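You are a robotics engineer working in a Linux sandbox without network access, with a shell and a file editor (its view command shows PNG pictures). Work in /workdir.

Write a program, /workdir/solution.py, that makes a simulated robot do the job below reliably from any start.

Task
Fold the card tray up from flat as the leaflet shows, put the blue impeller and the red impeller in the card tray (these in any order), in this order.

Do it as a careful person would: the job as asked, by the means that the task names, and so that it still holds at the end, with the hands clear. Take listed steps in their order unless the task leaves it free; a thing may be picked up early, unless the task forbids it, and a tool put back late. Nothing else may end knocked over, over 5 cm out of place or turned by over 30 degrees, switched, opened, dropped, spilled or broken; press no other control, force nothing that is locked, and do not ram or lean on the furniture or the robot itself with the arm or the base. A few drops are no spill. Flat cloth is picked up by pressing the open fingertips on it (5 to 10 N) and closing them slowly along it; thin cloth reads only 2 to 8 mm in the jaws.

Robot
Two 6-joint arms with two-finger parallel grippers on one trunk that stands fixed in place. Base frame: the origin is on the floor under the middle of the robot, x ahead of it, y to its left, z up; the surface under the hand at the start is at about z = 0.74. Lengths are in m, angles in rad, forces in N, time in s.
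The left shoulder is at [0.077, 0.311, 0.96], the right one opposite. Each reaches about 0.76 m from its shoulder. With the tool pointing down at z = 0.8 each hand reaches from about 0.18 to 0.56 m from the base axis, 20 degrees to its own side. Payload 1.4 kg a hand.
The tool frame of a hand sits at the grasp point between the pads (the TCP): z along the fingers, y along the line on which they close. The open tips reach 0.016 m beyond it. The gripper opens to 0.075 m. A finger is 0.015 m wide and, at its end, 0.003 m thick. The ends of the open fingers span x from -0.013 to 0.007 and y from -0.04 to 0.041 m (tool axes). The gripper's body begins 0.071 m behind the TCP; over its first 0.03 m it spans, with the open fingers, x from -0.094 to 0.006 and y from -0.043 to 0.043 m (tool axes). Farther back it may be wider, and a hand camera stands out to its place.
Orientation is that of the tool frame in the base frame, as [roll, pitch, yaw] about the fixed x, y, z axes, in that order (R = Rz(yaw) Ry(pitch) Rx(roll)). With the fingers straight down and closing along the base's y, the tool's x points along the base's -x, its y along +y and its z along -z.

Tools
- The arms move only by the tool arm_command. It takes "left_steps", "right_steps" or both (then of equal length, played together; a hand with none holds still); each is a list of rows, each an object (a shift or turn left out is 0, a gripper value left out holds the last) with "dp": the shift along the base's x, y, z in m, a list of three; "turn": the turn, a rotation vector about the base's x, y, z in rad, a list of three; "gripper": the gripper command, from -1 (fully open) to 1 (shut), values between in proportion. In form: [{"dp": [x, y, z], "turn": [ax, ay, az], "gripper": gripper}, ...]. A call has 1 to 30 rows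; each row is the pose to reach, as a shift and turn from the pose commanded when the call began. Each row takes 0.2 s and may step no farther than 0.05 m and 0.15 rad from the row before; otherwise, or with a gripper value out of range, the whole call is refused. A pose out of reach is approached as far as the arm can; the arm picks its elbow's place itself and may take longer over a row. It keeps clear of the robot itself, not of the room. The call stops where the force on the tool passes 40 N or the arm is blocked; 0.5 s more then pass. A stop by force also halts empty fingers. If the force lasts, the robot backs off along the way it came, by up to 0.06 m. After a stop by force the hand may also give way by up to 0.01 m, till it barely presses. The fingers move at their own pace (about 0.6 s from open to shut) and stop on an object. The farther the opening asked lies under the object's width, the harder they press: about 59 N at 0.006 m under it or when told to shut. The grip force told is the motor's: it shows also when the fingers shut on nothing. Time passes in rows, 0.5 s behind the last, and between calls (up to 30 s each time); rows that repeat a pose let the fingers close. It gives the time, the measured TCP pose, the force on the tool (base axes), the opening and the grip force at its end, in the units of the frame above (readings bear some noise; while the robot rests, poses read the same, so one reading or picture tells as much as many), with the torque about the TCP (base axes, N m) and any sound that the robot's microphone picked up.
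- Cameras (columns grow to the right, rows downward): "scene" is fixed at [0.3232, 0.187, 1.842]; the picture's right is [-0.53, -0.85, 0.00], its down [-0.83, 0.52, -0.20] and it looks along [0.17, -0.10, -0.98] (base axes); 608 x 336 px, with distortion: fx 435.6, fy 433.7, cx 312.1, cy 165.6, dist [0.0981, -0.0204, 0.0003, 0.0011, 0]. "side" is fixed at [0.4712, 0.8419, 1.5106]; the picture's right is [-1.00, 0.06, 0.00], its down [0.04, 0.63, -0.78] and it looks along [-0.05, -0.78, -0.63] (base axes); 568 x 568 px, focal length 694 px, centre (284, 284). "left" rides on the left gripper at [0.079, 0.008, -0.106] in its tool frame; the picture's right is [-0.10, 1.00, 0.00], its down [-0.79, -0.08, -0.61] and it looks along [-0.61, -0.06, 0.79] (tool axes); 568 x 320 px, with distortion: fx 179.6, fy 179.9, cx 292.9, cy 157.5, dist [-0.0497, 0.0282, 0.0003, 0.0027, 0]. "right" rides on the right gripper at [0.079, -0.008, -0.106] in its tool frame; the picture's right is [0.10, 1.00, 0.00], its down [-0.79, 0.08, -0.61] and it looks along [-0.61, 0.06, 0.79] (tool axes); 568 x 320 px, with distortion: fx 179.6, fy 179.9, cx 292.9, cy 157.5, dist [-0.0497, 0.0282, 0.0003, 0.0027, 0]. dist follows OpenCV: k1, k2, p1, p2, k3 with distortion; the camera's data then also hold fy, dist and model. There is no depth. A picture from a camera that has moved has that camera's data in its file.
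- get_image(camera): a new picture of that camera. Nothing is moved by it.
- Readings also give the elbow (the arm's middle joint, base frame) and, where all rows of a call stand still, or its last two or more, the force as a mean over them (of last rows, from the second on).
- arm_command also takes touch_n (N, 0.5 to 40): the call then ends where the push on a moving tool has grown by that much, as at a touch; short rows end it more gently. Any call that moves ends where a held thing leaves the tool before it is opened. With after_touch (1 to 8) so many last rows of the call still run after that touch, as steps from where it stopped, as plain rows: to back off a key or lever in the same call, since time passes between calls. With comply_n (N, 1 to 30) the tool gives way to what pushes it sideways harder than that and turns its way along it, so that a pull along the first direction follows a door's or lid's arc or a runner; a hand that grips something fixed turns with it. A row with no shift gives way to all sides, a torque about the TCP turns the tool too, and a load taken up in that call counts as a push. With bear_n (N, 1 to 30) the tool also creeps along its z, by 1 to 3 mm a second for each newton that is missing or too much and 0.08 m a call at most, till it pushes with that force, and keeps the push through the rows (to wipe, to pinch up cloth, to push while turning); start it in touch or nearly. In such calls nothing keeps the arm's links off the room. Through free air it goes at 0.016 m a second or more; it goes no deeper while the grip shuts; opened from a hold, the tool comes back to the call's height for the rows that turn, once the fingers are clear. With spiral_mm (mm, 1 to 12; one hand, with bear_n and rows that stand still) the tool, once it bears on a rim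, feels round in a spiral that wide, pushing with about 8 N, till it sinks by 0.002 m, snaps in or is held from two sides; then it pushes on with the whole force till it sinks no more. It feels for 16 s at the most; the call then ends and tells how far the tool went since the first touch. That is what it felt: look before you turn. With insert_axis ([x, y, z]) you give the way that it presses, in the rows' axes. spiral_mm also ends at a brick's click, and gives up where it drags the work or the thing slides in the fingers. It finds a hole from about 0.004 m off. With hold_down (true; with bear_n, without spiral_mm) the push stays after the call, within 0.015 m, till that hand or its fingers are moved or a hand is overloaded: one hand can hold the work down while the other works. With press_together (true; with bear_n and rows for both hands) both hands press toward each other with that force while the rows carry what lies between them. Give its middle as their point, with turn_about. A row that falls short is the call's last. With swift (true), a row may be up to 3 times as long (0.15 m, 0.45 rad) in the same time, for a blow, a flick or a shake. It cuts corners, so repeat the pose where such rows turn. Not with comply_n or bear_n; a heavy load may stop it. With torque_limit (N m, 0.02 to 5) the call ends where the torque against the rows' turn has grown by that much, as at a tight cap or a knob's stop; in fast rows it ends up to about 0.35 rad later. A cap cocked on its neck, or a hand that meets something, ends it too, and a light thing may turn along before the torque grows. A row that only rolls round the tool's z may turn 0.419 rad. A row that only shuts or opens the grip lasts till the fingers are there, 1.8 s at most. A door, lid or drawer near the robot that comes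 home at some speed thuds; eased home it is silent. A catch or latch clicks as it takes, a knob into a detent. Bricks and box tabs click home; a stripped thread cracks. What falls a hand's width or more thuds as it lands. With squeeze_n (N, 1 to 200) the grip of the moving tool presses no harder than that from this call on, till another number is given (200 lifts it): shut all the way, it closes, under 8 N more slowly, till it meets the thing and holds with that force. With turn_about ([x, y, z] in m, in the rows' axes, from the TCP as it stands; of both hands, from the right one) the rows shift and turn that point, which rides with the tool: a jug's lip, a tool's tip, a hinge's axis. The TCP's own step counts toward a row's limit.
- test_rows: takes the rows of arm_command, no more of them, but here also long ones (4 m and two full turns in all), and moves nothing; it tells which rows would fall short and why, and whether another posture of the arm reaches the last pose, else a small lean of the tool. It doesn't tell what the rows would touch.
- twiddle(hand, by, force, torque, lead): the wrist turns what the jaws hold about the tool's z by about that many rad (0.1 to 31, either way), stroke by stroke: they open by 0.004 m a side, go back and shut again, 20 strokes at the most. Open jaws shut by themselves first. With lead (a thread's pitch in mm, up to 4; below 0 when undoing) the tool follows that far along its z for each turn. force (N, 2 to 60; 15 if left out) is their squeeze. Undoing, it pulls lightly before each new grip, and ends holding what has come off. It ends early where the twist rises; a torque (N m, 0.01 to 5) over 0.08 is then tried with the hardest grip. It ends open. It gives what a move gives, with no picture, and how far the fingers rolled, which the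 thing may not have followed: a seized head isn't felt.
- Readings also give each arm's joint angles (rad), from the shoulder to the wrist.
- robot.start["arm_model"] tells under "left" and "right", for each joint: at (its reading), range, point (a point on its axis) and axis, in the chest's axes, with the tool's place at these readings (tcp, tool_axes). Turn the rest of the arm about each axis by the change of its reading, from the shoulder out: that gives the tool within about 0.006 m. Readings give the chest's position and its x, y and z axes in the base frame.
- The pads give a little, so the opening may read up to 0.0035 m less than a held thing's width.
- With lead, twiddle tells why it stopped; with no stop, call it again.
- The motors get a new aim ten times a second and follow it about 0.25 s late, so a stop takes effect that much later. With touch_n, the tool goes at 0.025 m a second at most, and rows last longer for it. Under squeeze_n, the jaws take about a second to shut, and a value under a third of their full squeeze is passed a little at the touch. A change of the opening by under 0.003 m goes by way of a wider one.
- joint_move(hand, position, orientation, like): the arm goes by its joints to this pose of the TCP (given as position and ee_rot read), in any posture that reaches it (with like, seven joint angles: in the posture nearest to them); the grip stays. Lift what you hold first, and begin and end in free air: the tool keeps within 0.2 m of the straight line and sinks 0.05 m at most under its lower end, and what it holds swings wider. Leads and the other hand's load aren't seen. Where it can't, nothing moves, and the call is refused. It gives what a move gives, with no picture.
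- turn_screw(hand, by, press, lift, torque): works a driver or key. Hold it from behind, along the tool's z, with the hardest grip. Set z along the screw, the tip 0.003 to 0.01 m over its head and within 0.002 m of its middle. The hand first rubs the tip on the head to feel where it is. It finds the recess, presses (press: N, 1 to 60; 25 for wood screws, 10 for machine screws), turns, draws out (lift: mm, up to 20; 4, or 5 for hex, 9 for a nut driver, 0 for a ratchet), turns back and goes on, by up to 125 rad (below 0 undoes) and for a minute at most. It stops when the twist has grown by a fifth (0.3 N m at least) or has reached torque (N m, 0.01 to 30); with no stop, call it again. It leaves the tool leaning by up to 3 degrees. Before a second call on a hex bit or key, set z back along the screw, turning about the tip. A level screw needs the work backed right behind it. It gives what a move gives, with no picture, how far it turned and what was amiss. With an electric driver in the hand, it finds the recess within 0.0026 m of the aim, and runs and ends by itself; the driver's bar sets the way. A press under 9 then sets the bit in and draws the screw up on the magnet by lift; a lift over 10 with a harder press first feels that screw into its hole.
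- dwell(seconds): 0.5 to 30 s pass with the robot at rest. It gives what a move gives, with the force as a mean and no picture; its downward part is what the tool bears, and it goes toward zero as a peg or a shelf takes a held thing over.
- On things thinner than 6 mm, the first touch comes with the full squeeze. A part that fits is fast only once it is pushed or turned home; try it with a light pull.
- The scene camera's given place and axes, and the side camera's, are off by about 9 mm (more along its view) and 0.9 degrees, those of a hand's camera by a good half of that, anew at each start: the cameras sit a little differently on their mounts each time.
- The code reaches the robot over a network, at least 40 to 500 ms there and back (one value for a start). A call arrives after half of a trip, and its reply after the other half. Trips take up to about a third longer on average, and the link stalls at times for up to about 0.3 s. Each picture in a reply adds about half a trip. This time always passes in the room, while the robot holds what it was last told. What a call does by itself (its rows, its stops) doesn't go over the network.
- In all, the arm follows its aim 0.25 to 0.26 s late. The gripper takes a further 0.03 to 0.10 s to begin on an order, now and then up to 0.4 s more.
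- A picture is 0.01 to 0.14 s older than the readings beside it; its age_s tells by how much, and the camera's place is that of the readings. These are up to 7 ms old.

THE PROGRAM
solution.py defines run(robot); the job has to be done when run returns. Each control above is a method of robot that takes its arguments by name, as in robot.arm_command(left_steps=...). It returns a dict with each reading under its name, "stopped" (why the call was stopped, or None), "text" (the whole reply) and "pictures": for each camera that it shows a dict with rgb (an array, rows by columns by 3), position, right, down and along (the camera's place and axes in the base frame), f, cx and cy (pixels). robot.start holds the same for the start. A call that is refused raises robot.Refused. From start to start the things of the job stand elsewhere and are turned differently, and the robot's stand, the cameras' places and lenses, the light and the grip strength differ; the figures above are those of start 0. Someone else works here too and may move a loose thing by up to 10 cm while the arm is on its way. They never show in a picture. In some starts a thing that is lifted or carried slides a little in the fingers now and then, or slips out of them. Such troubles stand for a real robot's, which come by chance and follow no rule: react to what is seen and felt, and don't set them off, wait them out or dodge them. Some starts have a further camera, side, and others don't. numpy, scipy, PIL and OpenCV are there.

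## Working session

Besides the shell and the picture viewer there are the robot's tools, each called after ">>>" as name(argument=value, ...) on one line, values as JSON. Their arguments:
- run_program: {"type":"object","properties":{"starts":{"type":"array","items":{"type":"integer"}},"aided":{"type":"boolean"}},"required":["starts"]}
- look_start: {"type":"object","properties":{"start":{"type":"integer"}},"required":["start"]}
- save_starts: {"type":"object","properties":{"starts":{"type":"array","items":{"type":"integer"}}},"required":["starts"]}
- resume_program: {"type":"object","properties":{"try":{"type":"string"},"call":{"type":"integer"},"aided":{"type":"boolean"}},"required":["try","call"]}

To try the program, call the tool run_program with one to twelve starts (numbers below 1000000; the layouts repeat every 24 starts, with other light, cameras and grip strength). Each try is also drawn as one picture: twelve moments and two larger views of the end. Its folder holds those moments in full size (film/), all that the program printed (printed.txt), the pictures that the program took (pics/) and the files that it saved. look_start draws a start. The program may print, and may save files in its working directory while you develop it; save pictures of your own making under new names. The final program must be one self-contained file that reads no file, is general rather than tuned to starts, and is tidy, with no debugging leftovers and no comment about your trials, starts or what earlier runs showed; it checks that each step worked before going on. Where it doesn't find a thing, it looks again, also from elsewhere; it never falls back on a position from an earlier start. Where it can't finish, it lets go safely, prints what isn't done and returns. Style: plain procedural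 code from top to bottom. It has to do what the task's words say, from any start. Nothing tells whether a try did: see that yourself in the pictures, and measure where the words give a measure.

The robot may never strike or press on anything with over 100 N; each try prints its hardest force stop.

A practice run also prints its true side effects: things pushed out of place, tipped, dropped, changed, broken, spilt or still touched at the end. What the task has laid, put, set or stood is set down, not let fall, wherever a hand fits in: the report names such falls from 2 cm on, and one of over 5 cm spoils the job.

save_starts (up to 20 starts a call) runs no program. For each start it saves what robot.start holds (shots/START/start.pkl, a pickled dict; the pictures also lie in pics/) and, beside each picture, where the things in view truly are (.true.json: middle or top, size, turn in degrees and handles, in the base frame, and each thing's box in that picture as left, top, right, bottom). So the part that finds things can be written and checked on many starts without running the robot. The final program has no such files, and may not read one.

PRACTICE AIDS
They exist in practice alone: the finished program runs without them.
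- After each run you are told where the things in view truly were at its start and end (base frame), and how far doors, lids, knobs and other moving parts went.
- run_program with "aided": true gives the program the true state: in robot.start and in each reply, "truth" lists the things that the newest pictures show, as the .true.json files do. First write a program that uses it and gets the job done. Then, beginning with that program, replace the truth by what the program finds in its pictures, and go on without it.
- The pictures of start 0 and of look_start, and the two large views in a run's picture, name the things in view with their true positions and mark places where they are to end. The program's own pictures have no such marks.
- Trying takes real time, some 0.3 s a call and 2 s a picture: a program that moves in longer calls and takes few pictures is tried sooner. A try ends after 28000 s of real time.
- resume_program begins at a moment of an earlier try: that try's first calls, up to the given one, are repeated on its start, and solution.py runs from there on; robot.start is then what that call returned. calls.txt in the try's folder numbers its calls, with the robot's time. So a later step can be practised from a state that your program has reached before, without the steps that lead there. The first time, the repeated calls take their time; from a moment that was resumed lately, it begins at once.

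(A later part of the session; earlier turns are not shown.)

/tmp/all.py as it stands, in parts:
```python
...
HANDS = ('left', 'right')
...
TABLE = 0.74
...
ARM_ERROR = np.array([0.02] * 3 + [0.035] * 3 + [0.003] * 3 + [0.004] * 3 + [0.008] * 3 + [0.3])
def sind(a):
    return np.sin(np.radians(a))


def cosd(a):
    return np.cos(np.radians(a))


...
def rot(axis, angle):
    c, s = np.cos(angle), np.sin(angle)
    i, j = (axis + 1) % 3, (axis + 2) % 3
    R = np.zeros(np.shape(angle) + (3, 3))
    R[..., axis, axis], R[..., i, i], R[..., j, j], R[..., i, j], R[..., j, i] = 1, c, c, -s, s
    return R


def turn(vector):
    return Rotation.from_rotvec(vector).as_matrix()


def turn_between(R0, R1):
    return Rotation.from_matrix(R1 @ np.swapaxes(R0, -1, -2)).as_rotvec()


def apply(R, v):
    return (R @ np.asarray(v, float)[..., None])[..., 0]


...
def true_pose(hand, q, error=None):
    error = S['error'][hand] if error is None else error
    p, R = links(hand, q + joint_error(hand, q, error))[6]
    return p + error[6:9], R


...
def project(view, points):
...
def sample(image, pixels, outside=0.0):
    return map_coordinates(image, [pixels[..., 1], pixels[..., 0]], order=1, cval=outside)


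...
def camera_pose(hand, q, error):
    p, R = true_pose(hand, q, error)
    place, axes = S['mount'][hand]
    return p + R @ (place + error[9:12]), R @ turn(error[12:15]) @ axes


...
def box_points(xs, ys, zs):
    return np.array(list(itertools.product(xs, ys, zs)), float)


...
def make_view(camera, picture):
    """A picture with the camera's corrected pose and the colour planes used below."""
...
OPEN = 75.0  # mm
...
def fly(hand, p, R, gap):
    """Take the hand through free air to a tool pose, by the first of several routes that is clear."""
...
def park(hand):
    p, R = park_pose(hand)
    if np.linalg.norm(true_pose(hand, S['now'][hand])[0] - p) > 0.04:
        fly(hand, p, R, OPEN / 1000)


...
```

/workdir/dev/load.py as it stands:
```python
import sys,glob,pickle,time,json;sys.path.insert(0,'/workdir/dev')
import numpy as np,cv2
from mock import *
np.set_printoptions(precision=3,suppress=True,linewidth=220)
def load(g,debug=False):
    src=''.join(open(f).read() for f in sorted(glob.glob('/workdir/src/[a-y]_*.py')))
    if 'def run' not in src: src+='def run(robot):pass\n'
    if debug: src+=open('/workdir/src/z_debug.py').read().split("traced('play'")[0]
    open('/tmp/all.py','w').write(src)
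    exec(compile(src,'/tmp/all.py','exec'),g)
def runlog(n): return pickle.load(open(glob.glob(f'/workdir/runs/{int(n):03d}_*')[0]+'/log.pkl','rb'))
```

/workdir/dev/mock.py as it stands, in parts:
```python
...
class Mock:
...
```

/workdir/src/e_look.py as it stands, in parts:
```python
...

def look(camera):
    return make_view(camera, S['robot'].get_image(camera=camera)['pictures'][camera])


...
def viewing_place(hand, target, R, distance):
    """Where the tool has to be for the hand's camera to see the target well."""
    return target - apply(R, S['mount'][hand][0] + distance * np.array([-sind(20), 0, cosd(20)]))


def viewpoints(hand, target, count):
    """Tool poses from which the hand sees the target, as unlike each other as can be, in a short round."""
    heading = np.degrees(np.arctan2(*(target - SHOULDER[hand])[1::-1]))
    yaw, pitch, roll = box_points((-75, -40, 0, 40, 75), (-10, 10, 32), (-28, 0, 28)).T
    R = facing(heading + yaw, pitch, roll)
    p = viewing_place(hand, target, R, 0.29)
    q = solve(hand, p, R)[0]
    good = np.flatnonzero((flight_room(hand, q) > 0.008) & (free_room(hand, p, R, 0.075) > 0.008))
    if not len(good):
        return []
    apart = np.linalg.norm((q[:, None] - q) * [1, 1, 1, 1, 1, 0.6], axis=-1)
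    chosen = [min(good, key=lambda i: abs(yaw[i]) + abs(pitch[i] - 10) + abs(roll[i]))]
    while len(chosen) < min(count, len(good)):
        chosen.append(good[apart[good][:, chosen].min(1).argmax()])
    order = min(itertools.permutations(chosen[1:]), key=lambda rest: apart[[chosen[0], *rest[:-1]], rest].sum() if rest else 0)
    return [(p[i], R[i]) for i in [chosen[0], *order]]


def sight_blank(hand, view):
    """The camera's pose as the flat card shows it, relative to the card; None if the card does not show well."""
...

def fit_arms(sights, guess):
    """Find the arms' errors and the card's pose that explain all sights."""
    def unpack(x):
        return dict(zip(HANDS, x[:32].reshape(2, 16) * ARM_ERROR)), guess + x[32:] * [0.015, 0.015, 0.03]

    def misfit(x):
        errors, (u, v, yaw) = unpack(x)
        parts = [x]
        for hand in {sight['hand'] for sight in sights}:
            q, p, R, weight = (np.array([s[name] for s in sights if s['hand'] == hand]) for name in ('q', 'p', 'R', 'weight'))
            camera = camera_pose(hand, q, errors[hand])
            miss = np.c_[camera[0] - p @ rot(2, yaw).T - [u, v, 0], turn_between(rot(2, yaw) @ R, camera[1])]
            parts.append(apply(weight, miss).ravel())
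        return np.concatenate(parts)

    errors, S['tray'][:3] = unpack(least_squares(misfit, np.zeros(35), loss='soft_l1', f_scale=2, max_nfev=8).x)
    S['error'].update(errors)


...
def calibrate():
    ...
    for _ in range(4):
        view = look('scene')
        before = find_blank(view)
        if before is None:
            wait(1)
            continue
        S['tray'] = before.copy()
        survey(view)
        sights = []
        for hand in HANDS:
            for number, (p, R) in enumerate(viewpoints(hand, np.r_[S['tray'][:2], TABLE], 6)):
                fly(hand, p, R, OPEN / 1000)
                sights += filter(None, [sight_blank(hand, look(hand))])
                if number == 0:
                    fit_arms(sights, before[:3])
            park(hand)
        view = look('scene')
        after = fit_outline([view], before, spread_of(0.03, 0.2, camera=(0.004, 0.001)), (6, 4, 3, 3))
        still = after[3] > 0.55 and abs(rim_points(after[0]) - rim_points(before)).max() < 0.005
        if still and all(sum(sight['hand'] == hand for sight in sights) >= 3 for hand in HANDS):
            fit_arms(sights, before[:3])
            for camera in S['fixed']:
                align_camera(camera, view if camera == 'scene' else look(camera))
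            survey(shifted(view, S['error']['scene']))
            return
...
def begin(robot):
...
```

>>> run_program(starts=[16,0,1,9], aided=true)

```text
start 16: the program ran to its end; ended at 53 s after 31 calls; force stops 0; side effects: none; picture: runs/035_start16/film.png
truly, at the start (base frame, m): card tray middle [0.452, 0.013, 0.741], turned 90.0 degrees; blue impeller middle [0.731, -0.324, 0.763], turned 85.0 degrees; card tray inside top [0.448, 0.013, 0.743], turned 90.0 degrees; red impeller middle [0.301, 0.288, 0.763], turned 134.0 degrees; card tray right back ear middle [0.362, 0.135, 0.741], turned to 0.0 degrees (shut 90.0, open 0.0); card tray right wall top middle [0.451, 0.173, 0.741], turned to 0.0 degrees (shut 90.0, open 0.0); card tray right outer wall middle [0.451, 0.141, 0.741], turned to 0.0 degrees (shut 90.0, open 0.0); card tray right inner wall middle [0.45, 0.205, 0.741], turned to 0.0 degrees (shut 90.0, open 0.0); card tray back wall middle [0.361, 0.013, 0.741], turned to 0.0 degrees (shut 90.0, open 0.0); card tray right front ear middle [0.54, 0.136, 0.741], turned to 0.0 degrees (shut 90.0, open 0.0); new disc middle [0.46, 0.39, 0.748], turned -82.0 degrees; card tray left back ear middle [0.363, -0.11, 0.741], turned to 0.0 degrees (shut 90.0, open 0.0); card tray front wall middle [0.542, 0.014, 0.741], turned to 0.0 degrees (shut 90.0, open 0.0); card tray left outer wall middle [0.453, -0.114, 0.741], turned to 0.0 degrees (shut 90.0, open 0.0); card tray left wall top middle [0.453, -0.147, 0.741], turned to 0.0 degrees (shut 90.0, open 0.0); card tray left inner wall middle [0.453, -0.178, 0.741], turned to 0.0 degrees (shut 90.0, open 0.0)
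truly, at the end (base frame, m): card tray middle [0.452, 0.013, 0.741], turned 90.0 degrees; blue impeller middle [0.731, -0.324, 0.763], turned 85.0 degrees; card tray inside top [0.448, 0.013, 0.743], turned 90.0 degrees; red impeller middle [0.301, 0.288, 0.763], turned 134.0 degrees; new disc middle [0.46, 0.39, 0.748], turned -82.0 degrees; scrap tray middle [0.465, 0.56, 0.752], turned -90.0 degrees; card tray right inner wall middle [0.45, 0.205, 0.741], turned to 0.0 degrees (shut 90.0, open 0.0); card tray right back ear middle [0.362, 0.135, 0.741], turned to 0.0 degrees (shut 90.0, open 0.0); card tray right wall top middle [0.451, 0.173, 0.741], turned to 0.0 degrees (shut 90.0, open 0.0); card tray left inner wall middle [0.453, -0.178, 0.741], turned to 0.0 degrees (shut 90.0, open 0.0)
truly, parts that move: card tray right back ear turns from 90 (shut) to 0 (open) degrees: 0 at the start, 0 to 0 on the way, 0 at the end; card tray right wall top turns from 90 (shut) to 0 (open) degrees: 0 at the start, 0 to 0 on the way, 0 at the end; card tray right outer wall turns from 90 (shut) to 0 (open) degrees: 0 at the start, 0 to 0 on the way, 0 at the end; card tray right inner wall turns from 90 (shut) to 0 (open) degrees: 0 at the start, 0 to 0 on the way, 0 at the end; card tray back wall turns from 90 (shut) to 0 (open) degrees: 0 at the start, 0 to 0 on the way, 0 at the end; card tray right front ear turns from 90 (shut) to 0 (open) degrees: 0 at the start, 0 to 0 on the way, 0 at the end; card tray left back ear turns from 90 (shut) to 0 (open) degrees: 0 at the start, 0 to 0 on the way, 0 at the end; card tray front wall turns from 90 (shut) to 0 (open) degrees: 0 at the start, 0 to 0 on the way, 0 at the end
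began 19:16:02
#3 t4 survey [ 0.654 -0.02   3.159] {'blue': array([ 0.755, -0.313,  0.74 ]), 'red': array([0.326, 0.294, 0.74 ])} [0. 0. 0. 0. 0. 0.] [0. 0. 0. 0. 0. 0.]
#5 t9 sight left True
#5 t9 arms @457,16,90.0 W 0/0 E0 0/0 E2 0/0 F0 0/0/0 F2 0/0/0 true @452,13,90.3 W 0/0 
    [ 0.9 -0.3 -0.2  0.6  0.8  0.2  0.3  0.1  0.3 -0.3  0.3 -0.4 -0.2  0.1 -0.1 -0. ] 
    [-0.  0.  0. -0.  0.  0.  0.  0.  0. -0.  0. -0. -0. -0. -0. -0.]
#7 t13 sight left True
#9 t16 sight left True
#11 t18 sight left True
#13 t20 sight left True
#15 t23 sight left True
#18 t32 sight right True
#18 t32 arms @454,20,91.3 W 0/0 E0 0/0 E2 0/0 F0 0/0/0 F2 0/0/0 true @452,13,90.3 W 0/0 
    [ 0.9 -0.2 -0.2  0.8  0.8  0.8  0.4  0.1  0.2  0.4  1.1 -0.4 -0.4 -0.3 -0.4 -0.1] 
    [-0.  -0.8 -0.3  0.4 -0.7 -0.2 -0.1 -0.   0.3  0.1  0.1 -0.4  0.2 -0.   0.  -0.1]
#20 t35 sight right True
#22 t38 sight right True
#24 t41 sight right True
#26 t45 sight right True
#28 t48 sight right True
#30 t52 arms @449,15,90.7 W 0/0 E0 0/0 E2 0/0 F0 0/0/0 F2 0/0/0 true @452,13,90.0 W ?/? 
    [ 0.3 -0.3 -0.2  0.9  0.7  0.9  0.5 -0.2  0.3  0.8  1.3 -0.5 -0.6 -0.4 -0.5 -0.1] 
    [ 1.  -0.6 -0.1  0.3 -1.7 -1.3 -0.1  0.3  0.2  1.2 -0.3 -0.7  0.1  0.   0.3 -0.1]
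#31 t52 survey [ 0.63  -0.028  3.159] {'blue': array([ 0.731, -0.32 ,  0.74 ]), 'red': array([0.298, 0.29 , 0.74 ])} [-0.022 -0.005  0.01  -0.003  0.005  0.004] [ 0.    -0.     0.001  0.003  0.008  0.012]
#31 t52 end; wall 79 s, cpu 4 s 19:17:21

start 0: the program ran to its end; ended at 51 s after 31 calls; force stops 0; side effects: none; picture: runs/035_start0/film.png
truly, at the start (base frame, m): card tray middle [0.408, 0.009, 0.741], turned -102.0 degrees; blue impeller middle [0.457, -0.286, 0.763], turned -54.0 degrees; card tray inside top [0.411, 0.009, 0.743], turned -102.0 degrees; red impeller middle [0.606, 0.317, 0.763], turned 163.0 degrees; card tray right front ear middle [0.296, -0.093, 0.741], turned to 0.0 degrees (shut 90.0, open 0.0); card tray front wall middle [0.319, 0.027, 0.741], turned to 0.0 degrees (shut 90.0, open 0.0); card tray right outer wall middle [0.382, -0.116, 0.741], turned to 0.0 degrees (shut 90.0, open 0.0); card tray right wall top middle [0.376, -0.147, 0.741], turned to 0.0 degrees (shut 90.0, open 0.0); card tray right inner wall middle [0.369, -0.178, 0.741], turned to 0.0 degrees (shut 90.0, open 0.0); card tray right back ear middle [0.471, -0.128, 0.741], turned to 0.0 degrees (shut 90.0, open 0.0); card tray left front ear middle [0.345, 0.147, 0.741], turned to 0.0 degrees (shut 90.0, open 0.0); card tray back wall middle [0.496, -0.009, 0.741], turned to 0.0 degrees (shut 90.0, open 0.0); card tray left outer wall middle [0.433, 0.134, 0.741], turned to 0.0 degrees (shut 90.0, open 0.0); card tray left wall top middle [0.439, 0.166, 0.741], turned to 0.0 degrees (shut 90.0, open 0.0); card tray left back ear middle [0.519, 0.111, 0.741], turned to 0.0 degrees (shut 90.0, open 0.0); card tray left inner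 wall middle [0.446, 0.197, 0.741], turned to 0.0 degrees (shut 90.0, open 0.0)
truly, at the end (base frame, m): card tray middle [0.408, 0.009, 0.741], turned -102.0 degrees; blue impeller middle [0.457, -0.286, 0.763], turned -54.0 degrees; card tray inside top [0.411, 0.009, 0.743], turned -102.0 degrees; red impeller middle [0.606, 0.317, 0.763], turned 163.0 degrees; card tray right inner wall middle [0.369, -0.178, 0.741], turned to 0.0 degrees (shut 90.0, open 0.0); card tray left front ear middle [0.345, 0.147, 0.741], turned to 0.0 degrees (shut 90.0, open 0.0); card tray right wall top middle [0.376, -0.147, 0.741], turned to 0.0 degrees (shut 90.0, open 0.0); card tray left inner wall middle [0.446, 0.197, 0.741], turned to 0.0 degrees (shut 90.0, open 0.0)
truly, parts that move: card tray right front ear turns from 90 (shut) to 0 (open) degrees: 0 at the start, 0 to 0 on the way, 0 at the end; card tray front wall turns from 90 (shut) to 0 (open) degrees: 0 at the start, 0 to 0 on the way, 0 at the end; card tray right outer wall turns from 90 (shut) to 0 (open) degrees: 0 at the start, 0 to 0 on the way, 0 at the end; card tray right wall top turns from 90 (shut) to 0 (open) degrees: 0 at the start, 0 to 0 on the way, 0 at the end; card tray right inner wall turns from 90 (shut) to 0 (open) degrees: 0 at the start, 0 to 0 on the way, 0 at the end; card tray right back ear turns from 90 (shut) to 0 (open) degrees: 0 at the start, 0 to 0 on the way, 0 at the end; card tray left front ear turns from 90 (shut) to 0 (open) degrees: 0 at the start, 0 to 0 on the way, 0 at the end; card tray back wall turns from 90 (shut) to 0 (open) degrees: 0 at the start, 0 to 0 on the way, 0 at the end
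began 19:15:59
#3 t4 survey [ 0.582 -0.228  2.374] {'blue': array([ 0.459, -0.261,  0.74 ]), 'red': array([0.611, 0.344, 0.74 ])} [0. 0. 0. 0. 0. 0.] [0. 0. 0. 0. 0. 0.]
#5 t9 sight left True
#5 t9 arms @430,18,78.3 W 0/0 E0 0/0 E2 0/0 F0 0/0/0 F2 0/0/0 true @408,9,78.6 W 0/0  
    [ 0.1 -1.1 -0.5 -0.9  0.1  0.1 -0.3  0.2  0.1  0.5  0.  -0.2 -0.  -0.4 -0.  -0.1] 
    [-0. -0. -0. -0.  0. -0. -0. -0. -0.  0. -0. -0.  0.  0. -0.  0.]
#7 t13 sight left True
#9 t14 sight left True
#11 t19 sight left True
#13 t21 sight left True
#15 t23 sight left True
#18 t32 sight right True
#18 t32 arms @424,11,78.2 W 0/0 E0 0/0 E2 0/0 F0 0/0/0 F2 0/0/0 true @408,9,78.6 W 0/0  
    [ 0.1 -0.3 -0.4 -1.6  0.2  0.1 -0.3  0.3  0.   1.8 -1.6 -1.5  0.9 -0.3  0.4  0.1] 
    [ 0.  -0.3 -0.4 -0.5  0.1  0.2  0.1  0.   0.  -0.1 -0.1 -0.  -0.  -0.1 -0.  -0.1]
#20 t35 sight right True
#22 t38 sight right False
#24 t40 sight right True
#26 t44 sight right True
#28 t45 sight right True
#30 t50 arms @416,7,77.6 W 0/0 E0 0/0 E2 0/0 F0 0/0/0 F2 0/0/0 true @408,9,78.0 W ?/?  
    [-0.7 -0.5  0.4 -2.   0.2  0.2 -0.7 -0.1  0.3  1.9 -1.5 -2.   0.9 -0.4  0.3  0.2] 
    [-0.9 -0.4  0.1 -0.2  0.4  0.3  0.6  0.4  0.4  0.6  0.5 -0.8 -1.6 -0.9 -0.2  0.3]
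#31 t50 survey [ 0.582 -0.252  2.321] {'blue': array([ 0.461, -0.289,  0.74 ]), 'red': array([0.622, 0.313, 0.74 ])} [ 0.008 -0.023 -0.001 -0.003 -0.001 -0.014] [ 0.024 -0.005 -0.    -0.    -0.001 -0.011]
#31 t50 end; wall 80 s, cpu 4 s 19:17:19

start 1: the program ran to its end; ended at 56 s after 31 calls; force stops 0; side effects: none; picture: runs/035_start1/film.png
truly, at the start (base frame, m): card tray middle [0.511, 0.163, 0.741], turned -76.0 degrees; blue impeller middle [0.79, -0.288, 0.763], turned -27.0 degrees; card tray inside top [0.515, 0.164, 0.743], turned -76.0 degrees; red impeller middle [0.337, 0.317, 0.763], turned 174.0 degrees; card tray left front ear middle [0.395, 0.261, 0.741], turned to 0.0 degrees (shut 90.0, open 0.0); card tray front wall middle [0.423, 0.142, 0.741], turned to 0.0 degrees (shut 90.0, open 0.0); card tray left outer wall middle [0.481, 0.287, 0.741], turned to 0.0 degrees (shut 90.0, open 0.0); card tray left wall top middle [0.473, 0.319, 0.741], turned to 0.0 degrees (shut 90.0, open 0.0); card tray left inner wall middle [0.465, 0.35, 0.741], turned to 0.0 degrees (shut 90.0, open 0.0); card tray right front ear middle [0.453, 0.023, 0.741], turned to 0.0 degrees (shut 90.0, open 0.0); card tray left back ear middle [0.569, 0.303, 0.741], turned to 0.0 degrees (shut 90.0, open 0.0); new disc middle [0.51, 0.44, 0.748], turned -82.0 degrees; card tray back wall middle [0.599, 0.185, 0.741], turned to 0.0 degrees (shut 90.0, open 0.0); card tray right outer wall middle [0.541, 0.039, 0.741], turned to 0.0 degrees (shut 90.0, open 0.0); card tray right wall top middle [0.549, 0.008, 0.741], turned to 0.0 degrees (shut 90.0, open 0.0); card tray right inner wall middle [0.556, -0.023, 0.741], turned to 0.0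 degrees (shut 90.0, open 0.0)
truly, at the end (base frame, m): card tray middle [0.511, 0.163, 0.741], turned -76.0 degrees; blue impeller middle [0.79, -0.288, 0.763], turned -27.0 degrees; card tray inside top [0.515, 0.164, 0.743], turned -76.0 degrees; red impeller middle [0.337, 0.317, 0.763], turned 174.0 degrees; card tray left front ear middle [0.395, 0.261, 0.741], turned to 0.0 degrees (shut 90.0, open 0.0); card tray left inner wall middle [0.465, 0.35, 0.741], turned to 0.0 degrees (shut 90.0, open 0.0); card tray left wall top middle [0.473, 0.319, 0.741], turned to 0.0 degrees (shut 90.0, open 0.0); new disc middle [0.51, 0.44, 0.748], turned -82.0 degrees; card tray left outer wall middle [0.481, 0.287, 0.741], turned to 0.0 degrees (shut 90.0, open 0.0); scrap tray middle [0.515, 0.61, 0.752], turned -90.0 degrees; card tray front wall middle [0.423, 0.142, 0.741], turned to 0.0 degrees (shut 90.0, open 0.0)
truly, parts that move: card tray left front ear turns from 90 (shut) to 0 (open) degrees: 0 at the start, 0 to 0 on the way, 0 at the end; card tray front wall turns from 90 (shut) to 0 (open) degrees: 0 at the start, 0 to 0 on the way, 0 at the end; card tray left outer wall turns from 90 (shut) to 0 (open) degrees: 0 at the start, 0 to 0 on the way, 0 at the end; card tray left wall top turns from 90 (shut) to 0 (open) degrees: 0 at the start, 0 to 0 on the way, 0 at the end; card tray left inner wall turns from 90 (shut) to 0 (open) degrees: 0 at the start, 0 to 0 on the way, 0 at the end; card tray right front ear turns from 90 (shut) to 0 (open) degrees: 0 at the start, 0 to 0 on the way, 0 at the end; card tray left back ear turns from 90 (shut) to 0 (open) degrees: 0 at the start, 0 to 0 on the way, 0 at the end; card tray back wall turns from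 90 (shut) to 0 (open) degrees: 0 at the start, 0 to 0 on the way, 0 at the end
began 19:16:02
#3 t6 survey [0.678 0.1   3.211] {'blue': array([ 0.799, -0.271,  0.74 ]), 'red': array([0.351, 0.33 , 0.74 ])} [0. 0. 0. 0. 0. 0.] [0. 0. 0. 0. 0. 0.]
#5 t11 sight left True
#5 t11 arms @515,171,102.1 W 0/0 E0 0/0 E2 0/0 F0 0/0/0 F2 0/0/0 true @511,163,103.5 W 0 
    [ 0.8 -0.7 -0.3  0.7  0.6  0.8  0.1  0.1  0.4 -0.2  0.1 -0.5 -0.1  0.1 -0.2 -0.1] 
    [-0. -0. -0. -0.  0.  0.  0.  0.  0. -0. -0. -0. -0. -0. -0.  0.]
#7 t14 sight left True
#9 t17 sight left True
#11 t20 sight left True
#13 t24 sight left True
#15 t26 sight left True
#18 t35 sight right True
#18 t35 arms @500,173,104.2 W 0/0 E0 0/0 E2 0/0 F0 0/0/0 F2 0/0/0 true @511,163,103.5 W 0 
    [ 0.7 -1.   1.1  1.1  0.9  1.9  0.6  0.3  0.7  0.7 -0.3 -2.   1.5  0.1 -0.3  0.1] 
    [ 0.5 -0.5 -0.1 -0.8  1.2  0.3 -0.3 -0.3 -0.1  0.6 -0.  -0.2 -0.3 -0.4 -0.1 -0.1]
#20 t39 sight right True
#22 t41 sight right True
#24 t43 sight right True
#26 t47 sight right True
#28 t49 sight right True
#30 t55 arms @512,169,103.2 W 0/0 E0 0/0 E2 0/0 F0 0/0/0 F2 0/0/0 true @511,163,104.0 W 0 
    [ 0.7 -0.6 -0.1  1.   0.7  1.4  0.2  0.2  0.5  0.  -0.4 -0.6  0.5  0.2 -0.2 -0. ] 
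    [ 0.  -0.1 -0.1 -0.7  1.1 -0.  -0.1 -0.1 -0.1 -0.8 -0.3 -0.  -0.1 -0.8  0.1 -0. ]
#31 t55 survey [0.67  0.092 3.211] {'blue': array([ 0.788, -0.285,  0.74 ]), 'red': array([0.339, 0.324, 0.74 ])} [-0.005 -0.003  0.013 -0.002  0.004 -0.004] [-0.006  0.003  0.002 -0.007 -0.005 -0.003]
#31 t55 end; wall 84 s, cpu 4 s 19:17:26

start 9: the program ran to its end; ended at 52 s after 30 calls; force stops 0; side effects: none; picture: runs/035_start9/film.png
truly, at the start (base frame, m): card tray middle [0.488, -0.079, 0.741], turned 38.0 degrees; blue impeller middle [0.358, -0.311, 0.763], turned -79.0 degrees; card tray inside top [0.486, -0.076, 0.743], turned 38.0 degrees; red impeller middle [0.478, 0.1, 0.763], turned 60.0 degrees; card tray left inner wall middle [0.337, -0.197, 0.741], turned to 0.0 degrees (shut 90.0, open 0.0); card tray left wall top middle [0.362, -0.178, 0.741], turned to 0.0 degrees (shut 90.0, open 0.0); card tray left front ear middle [0.446, -0.225, 0.741], turned to 0.0 degrees (shut 90.0, open 0.0)
truly, at the end (base frame, m): card tray middle [0.488, -0.079, 0.741], turned 38.0 degrees; blue impeller middle [0.358, -0.311, 0.763], turned -79.0 degrees; card tray inside top [0.486, -0.076, 0.743], turned 38.0 degrees; red impeller middle [0.478, 0.1, 0.763], turned 60.0 degrees; card tray left inner wall middle [0.337, -0.197, 0.741], turned to 0.0 degrees (shut 90.0, open 0.0); card tray left wall top middle [0.362, -0.178, 0.741], turned to 0.0 degrees (shut 90.0, open 0.0); card tray left front ear middle [0.446, -0.225, 0.741], turned to 0.0 degrees (shut 90.0, open 0.0); card tray left outer wall middle [0.387, -0.158, 0.741], turned to 0.0 degrees (shut 90.0, open 0.0)
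truly, parts that move: card tray left inner wall turns from 90 (shut) to 0 (open) degrees: 0 at the start, 0 to 0 on the way, 0 at the end; card tray left wall top turns from 90 (shut) to 0 (open) degrees: 0 at the start, 0 to 0 on the way, 0 at the end; card tray left front ear turns from 90 (shut) to 0 (open) degrees: 0 at the start, 0 to 0 on the way, 0 at the end; card tray back wall turns from 90 (shut) to 0 (open) degrees: 0 at the start, 0 to 0 on the way, 0 at the end; card tray left back ear turns from 90 (shut) to 0 (open) degrees: 0 at the start, 0 to 0 on the way, 0 at the end; card tray left outer wall turns from 90 (shut) to 0 (open) degrees: 0 at the start, 0 to 0 on the way, 0 at the end; card tray right back ear turns from 90 (shut) to 0 (open) degrees: 0 at the start, 0 to 0 on the way, 0 at the end; card tray right outer wall turns from 90 (shut) to 0 (open) degrees: 0 at the start, 0 to 0 on the way, 0 at the end
began 19:16:03
#2 t1 survey [ 0.622 -0.204  2.164] {'blue': array([ 0.355, -0.317,  0.74 ]), 'red': array([0.472, 0.085, 0.74 ])} [0. 0. 0. 0. 0. 0.] [0. 0. 0. 0. 0. 0.]
#4 t8 sight left True
#4 t8 arms @479,-84,37.9 W 0/0 E0 0/0 E2 0/0 F0 0/0/0 F2 0/0/0 true @488,-79,37.8 W 0/ 
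    [ 0.2  0.3  0.1  0.4 -0.2  0.3  0.2 -0.1  0.  -0.2  0.   0.1  0.1  0.2 -0.1  0.1] 
    [ 0.  0.  0. -0. -0. -0. -0. -0.  0.  0. -0.  0. -0.  0. -0. -0.]
#6 t11 sight left True
#8 t14 sight left True
#10 t17 sight left True
#12 t20 sight left True
#14 t23 sight left True
#17 t32 sight right True
#17 t32 arms @483,-78,38.0 W 0/0 E0 0/0 E2 0/0 F0 0/0/0 F2 0/0/0 true @488,-79,37.8 W 0/ 
    [ 0.4 -0.4  0.4  0.8 -0.2  0.2  0.3  0.2  0.  -0.4  0.5  1.3  0.2  0.  -0.2 -0.2] 
    [ 0.3 -0.2  0.2  0.  -0.2  1.7 -0.2 -0.3 -0.1  0.5 -0.2  0.   0.  -0.1 -0.3 -0. ]
#19 t35 sight right True
#21 t38 sight right True
#23 t41 sight right True
#25 t45 sight right True
#27 t47 sight right True
#29 t52 arms @481,-82,38.0 W 0/0 E0 0/0 E2 0/0 F0 0/0/0 F2 0/0/0 true @488,-79,38.0 W ?/ 
    [ 0.2 -0.   0.1  0.6 -0.2  0.3  0.3 -0.2  0.1 -0.4  0.4  0.8  0.   0.1 -0.2 -0.1] 
    [ 0.3 -0.2  0.1  0.1 -0.6  1.7 -0.1  0.  -0.2  1.5 -0.3  0.6 -0.3 -0.9 -0.3 -0.2]
#30 t52 survey [ 0.622 -0.196  2.164] {'blue': array([ 0.353, -0.314,  0.74 ]), 'red': array([0.473, 0.097, 0.74 ])} [-0.015  0.004  0.022  0.005 -0.003  0.001] [-0.004 -0.004 -0.001 -0.002  0.005 -0.004]
#30 t52 end; wall 82 s, cpu 4 s 19:17:25
```

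```bash
cd /workdir && cat >> dev/load.py <<'E'
def logs(pattern): return [(d.split('/')[-1],pickle.load(open(d+'/log.pkl','rb'))) for d in sorted(glob.glob(f'/workdir/runs/{pattern}*'))]
def restore(g,L,l,final=False):
    S=g['S'];S.clear();S.update(pickle.loads(pickle.dumps(l['S'])));S.update(L['maps'])
    if final:S['error']=L['S']['error']
    last=[x for x in L['log'] if x['call']<=l['call'] and x['name']!='get_image']
    g['note'](last[-1]['reply'] if last else L['start'])
def draw(g,v,tray,col=(0,255,0),im=None,k=1):
    if im is None: im=cv2.resize(v['rgb'][...,::-1],None,fx=k,fy=k,interpolation=cv2.INTER_CUBIC)
    i,flat,out,bare=g['contour'](v,tray);px=g['project'](v,g['rim_points'](tray,flat,g['RIM_PANEL'][i]));ok=g['sample'](v['free'],px)>0.5
    for p,b in zip(px[ok],bare[ok]):cv2.circle(im,tuple(int(x) for x in (p+0.5)*k),1 if b else 0,col,-1)
    return im
def sheet(T,cols,name='/workdir/v/a.png'):
    h=max(t.shape[0] for t in T);w=max(t.shape[1] for t in T);T=[cv2.copyMakeBorder(t,0,h-t.shape[0],0,w-t.shape[1],0) for t in T]
    while len(T)%cols:T.append(T[0]*0)
    cv2.imwrite(name,np.vstack([np.hstack(T[i:i+cols]) for i in range(0,len(T),cols)]))
E
cat > dev/t_fing.py <<'E'
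from load import *
load(globals());T=[];U=[]
for name,L in logs('035'):
    for h in HANDS:
        P=[l for l in L['log'] if l['name']=='get_image' and h in l['reply']['pictures']]
        l=P[0];restore(globals(),L,l,True);v=make_view(h,l['reply']['pictures'][h]);p,R=true_pose(h,v['q'])
        k=5;im=cv2.resize(v['rgb'][...,::-1],None,fx=k,fy=k,interpolation=cv2.INTER_CUBIC)
        for e,c in((S['error'][h],(0,255,0)),(np.r_[S['error'][h][:9],np.zeros(7)],(0,0,255))):
            cp,cR=camera_pose(h,v['q'],e);p,R=true_pose(h,v['q'],e)
            for x in project(v|{'p':cp,'R':cR},p+box_points((-0.005,0.005),(-0.0375,0.0375),[0.016])@R.T):cv2.circle(im,tuple(int(a) for a in(x+0.5)*k),3,c,-1)
        T.append(im[105*k:185*k,200*k:380*k])
        if name.endswith('t0'):
            for l in P:
                restore(globals(),L,l,True);v=make_view(h,l['reply']['pictures'][h]);U.append(draw(globals(),v,L['S']['tray']))
sheet(T,2);sheet(U,3,'/workdir/v/b.png')
E
python3 dev/t_fing.py
```

```text
(no output)
```

View /workdir/v/a.png

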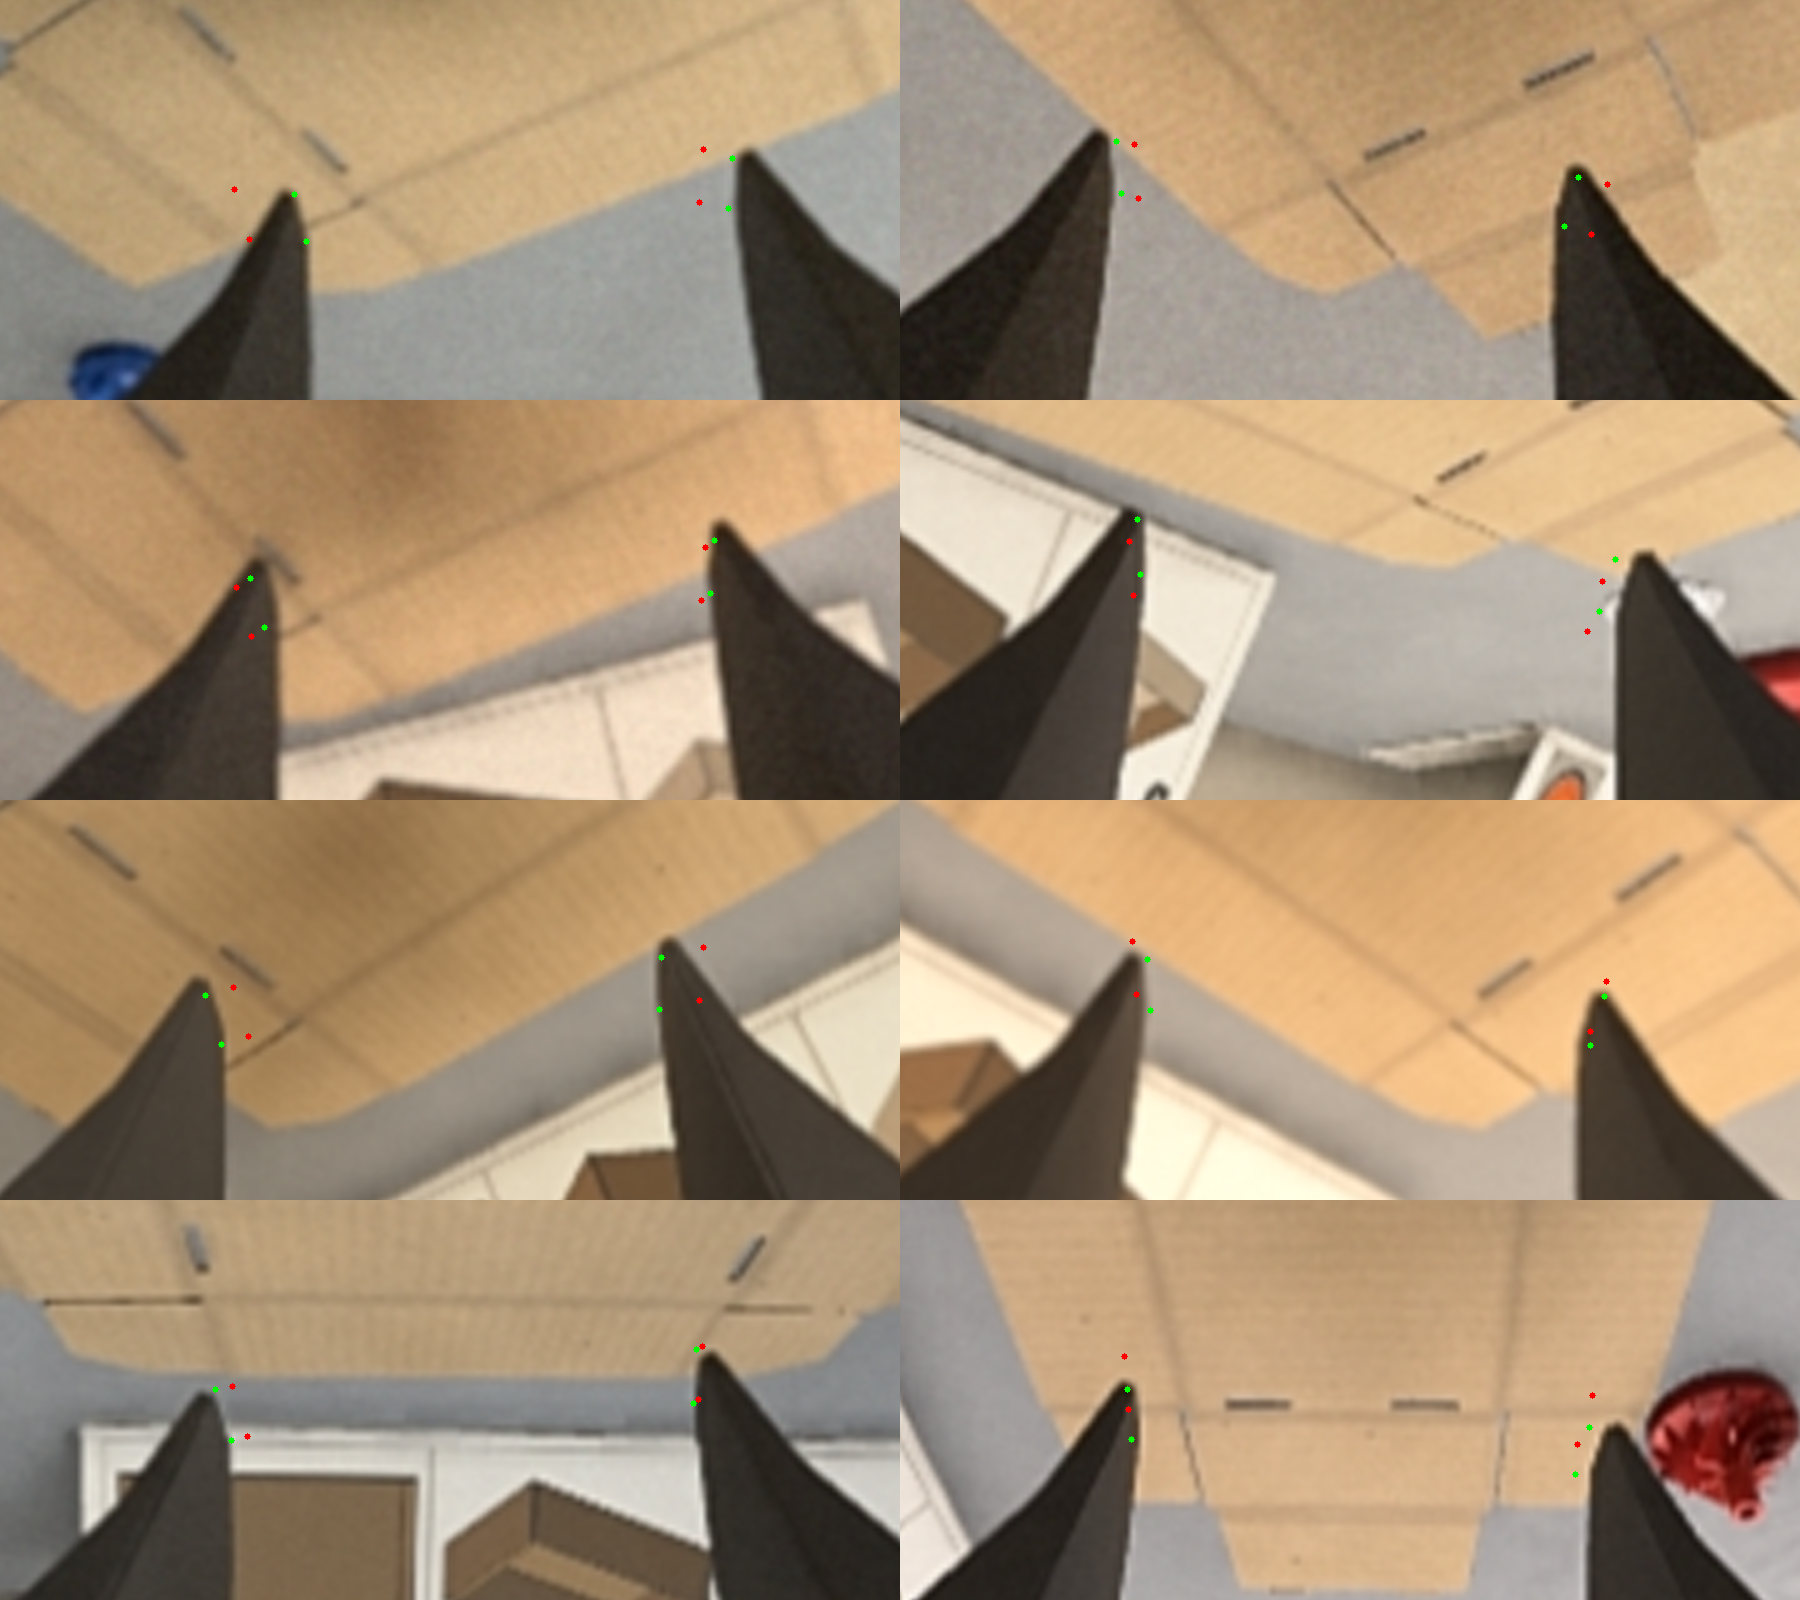

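View /workdir/v/b.png

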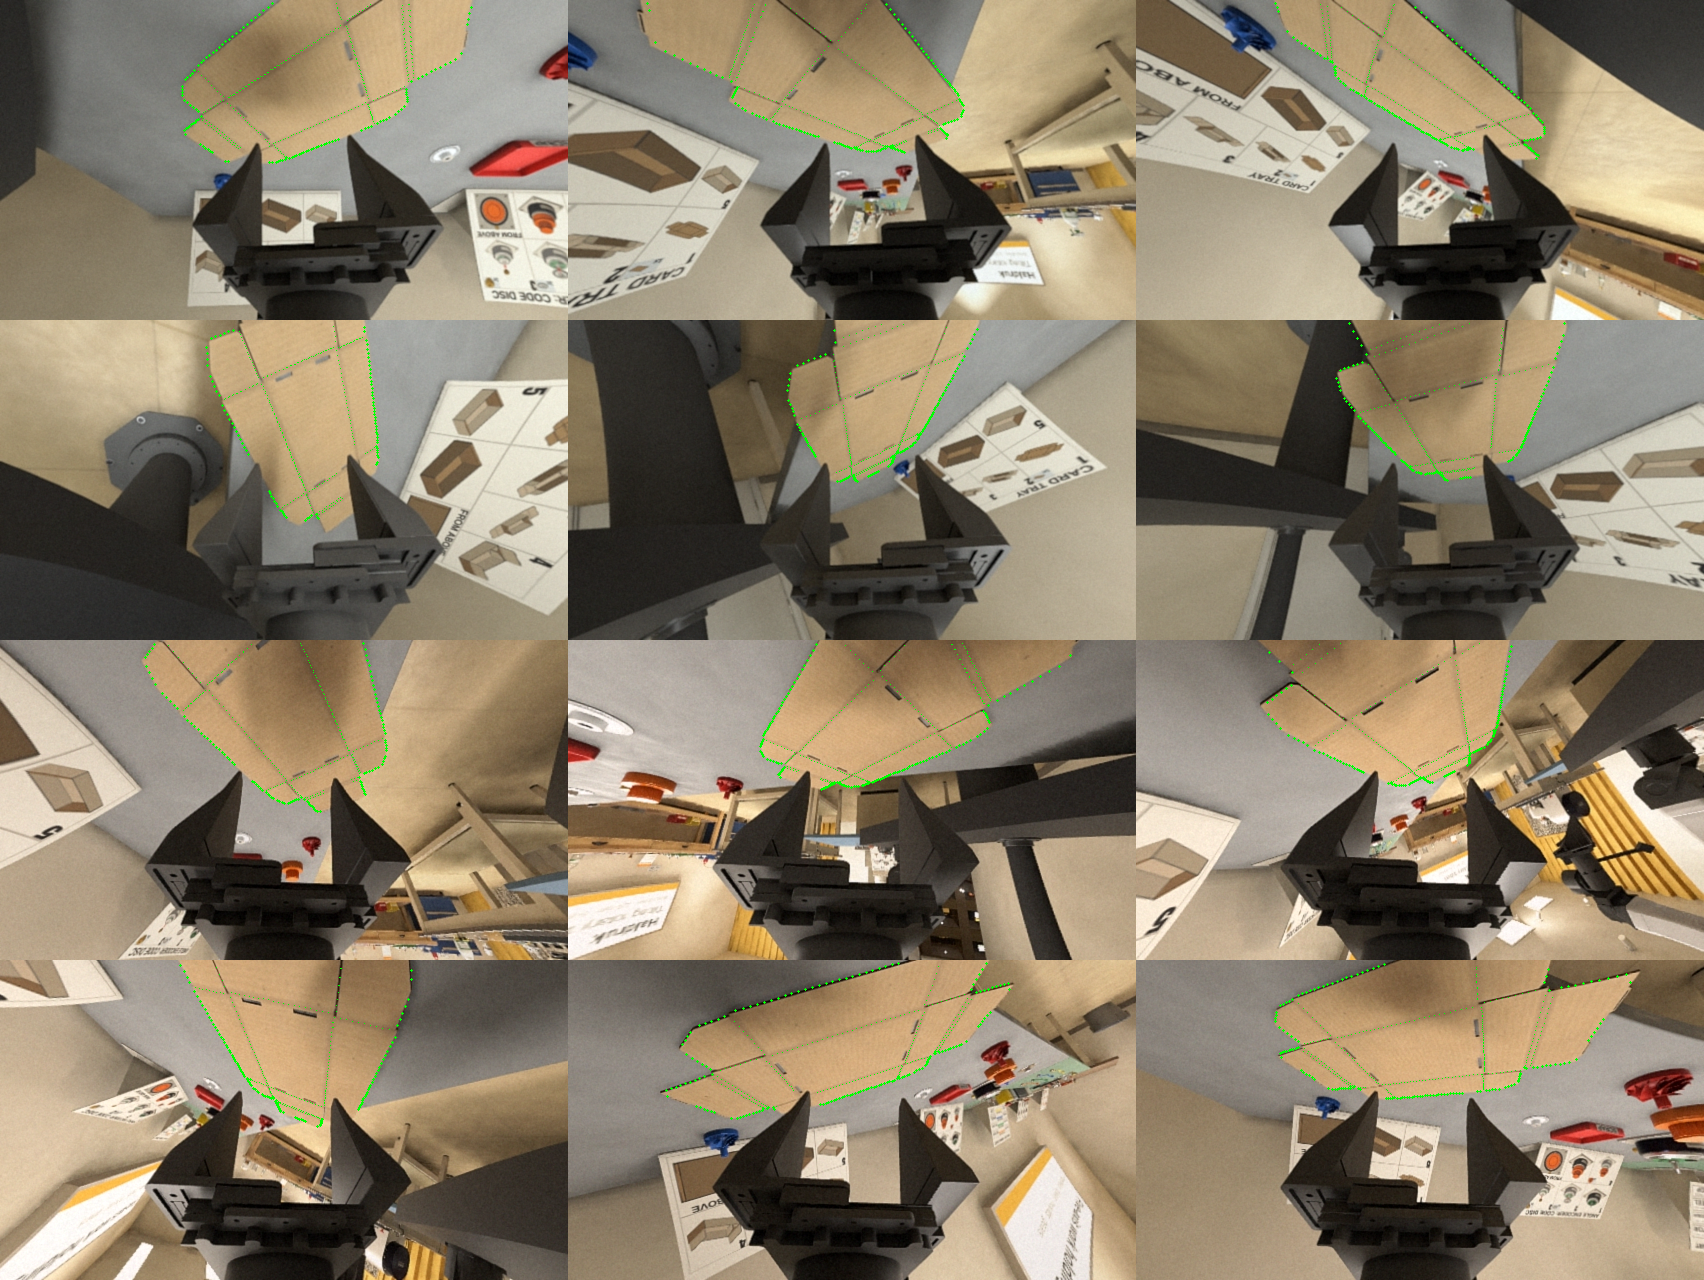

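```bash
cd /workdir && python3 - <<'E'
p='/workdir/src/e_look.py';s=open(p).read()
s=s.replace('''def fit_arms(sights, guess):
    """Find the arms' errors and the card's pose that explain all sights."""''','''def tips_in_picture(hand, view, error):
    place, axes = S['mount'][hand]
    return project({**view, 'p': place + error[9:12], 'R': turn(error[12:15]) @ axes}, FINGER_TIPS)


def sight_fingers(hand, views):
    """The pixels of the two open fingertips: the ends of what is dark in every picture."""
    light = np.max([view['rgb'].mean(-1) for view in views], 0).astype(np.float32)
    pixels = []
    for expected in tips_in_picture(hand, views[0], S['error'][hand]):
        spots = expected + box_points(np.arange(-16, 16, 0.25), np.arange(-16, 16, 0.25), [0])[:, :2]
        values = sample(light, spots)
        dark, bright = np.percentile(values, (3, 60))
        spots = spots[values < (dark + bright) / 2]
        if dark > 0.6 * bright:
            return None
        pixels.append(spots[np.argsort(spots[:, 1], kind='stable')[:160]].mean(0))
    return views[0], np.array(pixels)


def fit_arms(sights, fingers, guess):
    """Find the arms' errors and the card's pose that explain all sights."""''')
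s=s.replace('''            parts.append(apply(weight, miss).ravel())
''','''            parts.append(apply(weight, miss).ravel())
            if fingers.get(hand):
                view, pixels = fingers[hand]
                parts.append((tips_in_picture(hand, view, errors[hand]) - pixels).ravel() / 0.5)
''')
s=s.replace('''        sights = []
        for hand in HANDS:
            for number, (p, R) in enumerate(viewpoints(hand, np.r_[S['tray'][:2], TABLE], 6)):
                fly(hand, p, R, OPEN / 1000)
                sights += filter(None, [sight_blank(hand, look(hand))])
                if number == 0:
                    fit_arms(sights, before[:3])
            park(hand)
''','''        sights, fingers = [], {}
        for hand in HANDS:
            views = []
            for p, R in viewpoints(hand, np.r_[S['tray'][:2], TABLE], 6):
                fly(hand, p, R, OPEN / 1000)
                views.append(look(hand))
                sights += filter(None, [sight_blank(hand, views[-1])])
                if len(views) == 1:
                    fit_arms(sights, fingers, before[:3])
            fingers[hand] = views and sight_fingers(hand, views)
            park(hand)
''').replace("            fit_arms(sights, before[:3])\n","            fit_arms(sights, fingers, before[:3])\n")
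s=s.replace("def look(camera):","FINGER_TIPS = np.array([[0.0035, 0.039, 0.016], [0.0035, -0.039, 0.016]])\n\n\ndef look(camera):")
s=s.replace("[-sind(20), 0, cosd(20)]","[-sind(24), 0, cosd(24)]").replace("(-10, 10, 32)","(-12, 8, 28)")
open(p,'w').write(s)
E
cat > dev/t_fing2.py <<'E'
from load import *
load(globals());D=[]
def back(hand,view,pixels,error):
    out=[]
    for i in range(2):
        def f(x):
            place,axes=S['mount'][hand];return project({**view,'p':place+error[9:12],'R':turn(error[12:15])@axes},np.array([x[0],x[1],16])/1000)-pixels[i]
        out+=list(least_squares(f,[3,0]).x)
    return np.array(out)
for n in range(24):
    m=Mock(n);begin(m)
    for h in HANDS:
        v=look(h);r=sight_fingers(h,[v])
        if r:D.append(np.r_[h=='left',back(h,*r,np.zeros(16))])
D=np.array(D)
for k in(1,0):print(k,(D[:,0]==k).sum(),np.median(D[D[:,0]==k,1:],0),D[D[:,0]==k,1:].std(0))
print('all',np.median(D[:,1:],0),D[:,1:].mean(0))
for name,L in logs('035'):
    sights=[];fingers={}
    for h in HANDS:
        V=[]
        for l in [l for l in L['log'] if l['name']=='get_image' and h in l['reply']['pictures']]:
            restore(globals(),L,l,True);S['tray']=L['S']['tray'].copy();V.append(make_view(h,l['reply']['pictures'][h]));sights+=filter(None,[sight_blank(h,V[-1])])
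        fingers[h]=sight_fingers(h,V);print(name,h,back(h,*fingers[h],S['error'][h]))
    g=S['tray'][:3].copy();S['error']=dict(S['error']);fit_arms(sights,fingers,g)
    for h in HANDS:
        print('   ',h,back(h,*fingers[h],S['error'][h]),np.round(S['error'][h]/ARM_ERROR,1))
        r=[]
        for s in sights:
            if s['hand']==h:
                c=camera_pose(h,s['q'],S['error'][h]);Rz=rot(2,S['tray'][2]);r.append(np.linalg.norm(s['weight']@np.r_[c[0]-Rz@s['p']-[*S['tray'][:2],0],turn_between(Rz@s['R'],c[1])]))
        print('       chi',np.round(r,1))
E
python3 dev/t_fing2.py
```

```text
1 24 [  6.258  40.615   6.288 -38.85 ] [3.697 4.438 3.212 4.45 ]
0 24 [  6.056  39.189   6.742 -40.939] [4.468 4.046 5.282 4.588]
all [  6.118  39.619   6.71  -40.47 ] [  6.281  40.057   6.746 -39.662]
035_start0 left [  4.939  40.164   4.634 -39.19 ]
035_start0 right [  5.805  37.187   5.316 -40.699]
    left [  3.545  39.927   3.036 -39.729] [-0.8 -0.4  0.1 -1.9  0.2  0.1 -0.5  0.1 -0.2  1.6 -1.6 -2.1  0.9 -0.4 -0.   0.2]
       chi [3.8 4.4 2.6 3.4 2.  3.6]
    right [  3.558  39.037   3.409 -39.803] [-1.1 -0.3 -0.1 -0.2  0.4  0.5  0.5 -0.1 -0.2  0.3  0.9 -1.1 -1.5 -1.   0.4  0.2]
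       chi [3.  4.6 3.5 2.8 4.6]
035_start1 left [  6.677  38.752   6.907 -36.175]
035_start1 right [  5.506  42.119   5.605 -38.496]
    left [  3.876  39.166   3.812 -40.21 ] [ 1.6 -1.1  1.6  0.8  0.8  2.   0.9 -0.   0.4  0.4 -0.5 -2.4  1.5 -0.  -0.1  0.1]
       chi [2.5 4.8 6.9 7.2 5.8 4.4]
    right [  3.629  39.702   3.815 -39.278] [ 0.4 -0.4  0.3 -0.9  1.4  0.6 -0.8 -0.1 -0.2 -1.4 -0.9  0.8 -0.7 -1.8 -0.1 -0.1]
       chi [2.  3.  3.7 2.4 2.1 3.6]
035_start16 left [  7.002  38.83    7.099 -38.293]
035_start16 right [  4.2    36.994   4.146 -40.184]
    left [  3.785  39.446   4.069 -39.661] [ 0.2 -0.6  0.2  1.1  0.7  1.   0.3 -0.4 -1.1  0.7  1.  -1.3 -1.3 -1.  -0.6 -0.8]
       chi [2.  2.1 2.8 1.8 4.2 4.2]
    right [  3.612  38.954   3.708 -39.325] [ 1.3 -0.7  0.3  0.4 -1.7 -1.3 -0.3  0.4 -0.1  1.5  0.2 -1.   0.5 -0.5  0.8 -1.2]
       chi [1.3 0.7 1.5 2.5 2.7 3.2]
035_start9 left [  2.943  39.728   3.524 -39.878]
035_start9 right [  4.897  42.003   4.833 -38.11 ]
    left [  3.596  39.193   4.041 -39.083] [ 0.3 -0.3  0.2  0.8 -0.2  0.3  0.2 -0.4 -0.1 -0.6  0.4  1.3  0.1  0.1 -0.3 -0.2]
       chi [2.3 2.7 1.8 2.4 1.4 2.1]
    right [  4.213  40.785   4.286 -38.971] [ 0.2 -0.3 -0.   0.3 -0.7  1.7 -0.2  0.4 -0.5  1.4 -0.7  0.8 -0.9 -1.6 -0.5 -0.5]
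       chi [2.9 3.1 3.9 4.  3.2 2.7]
```

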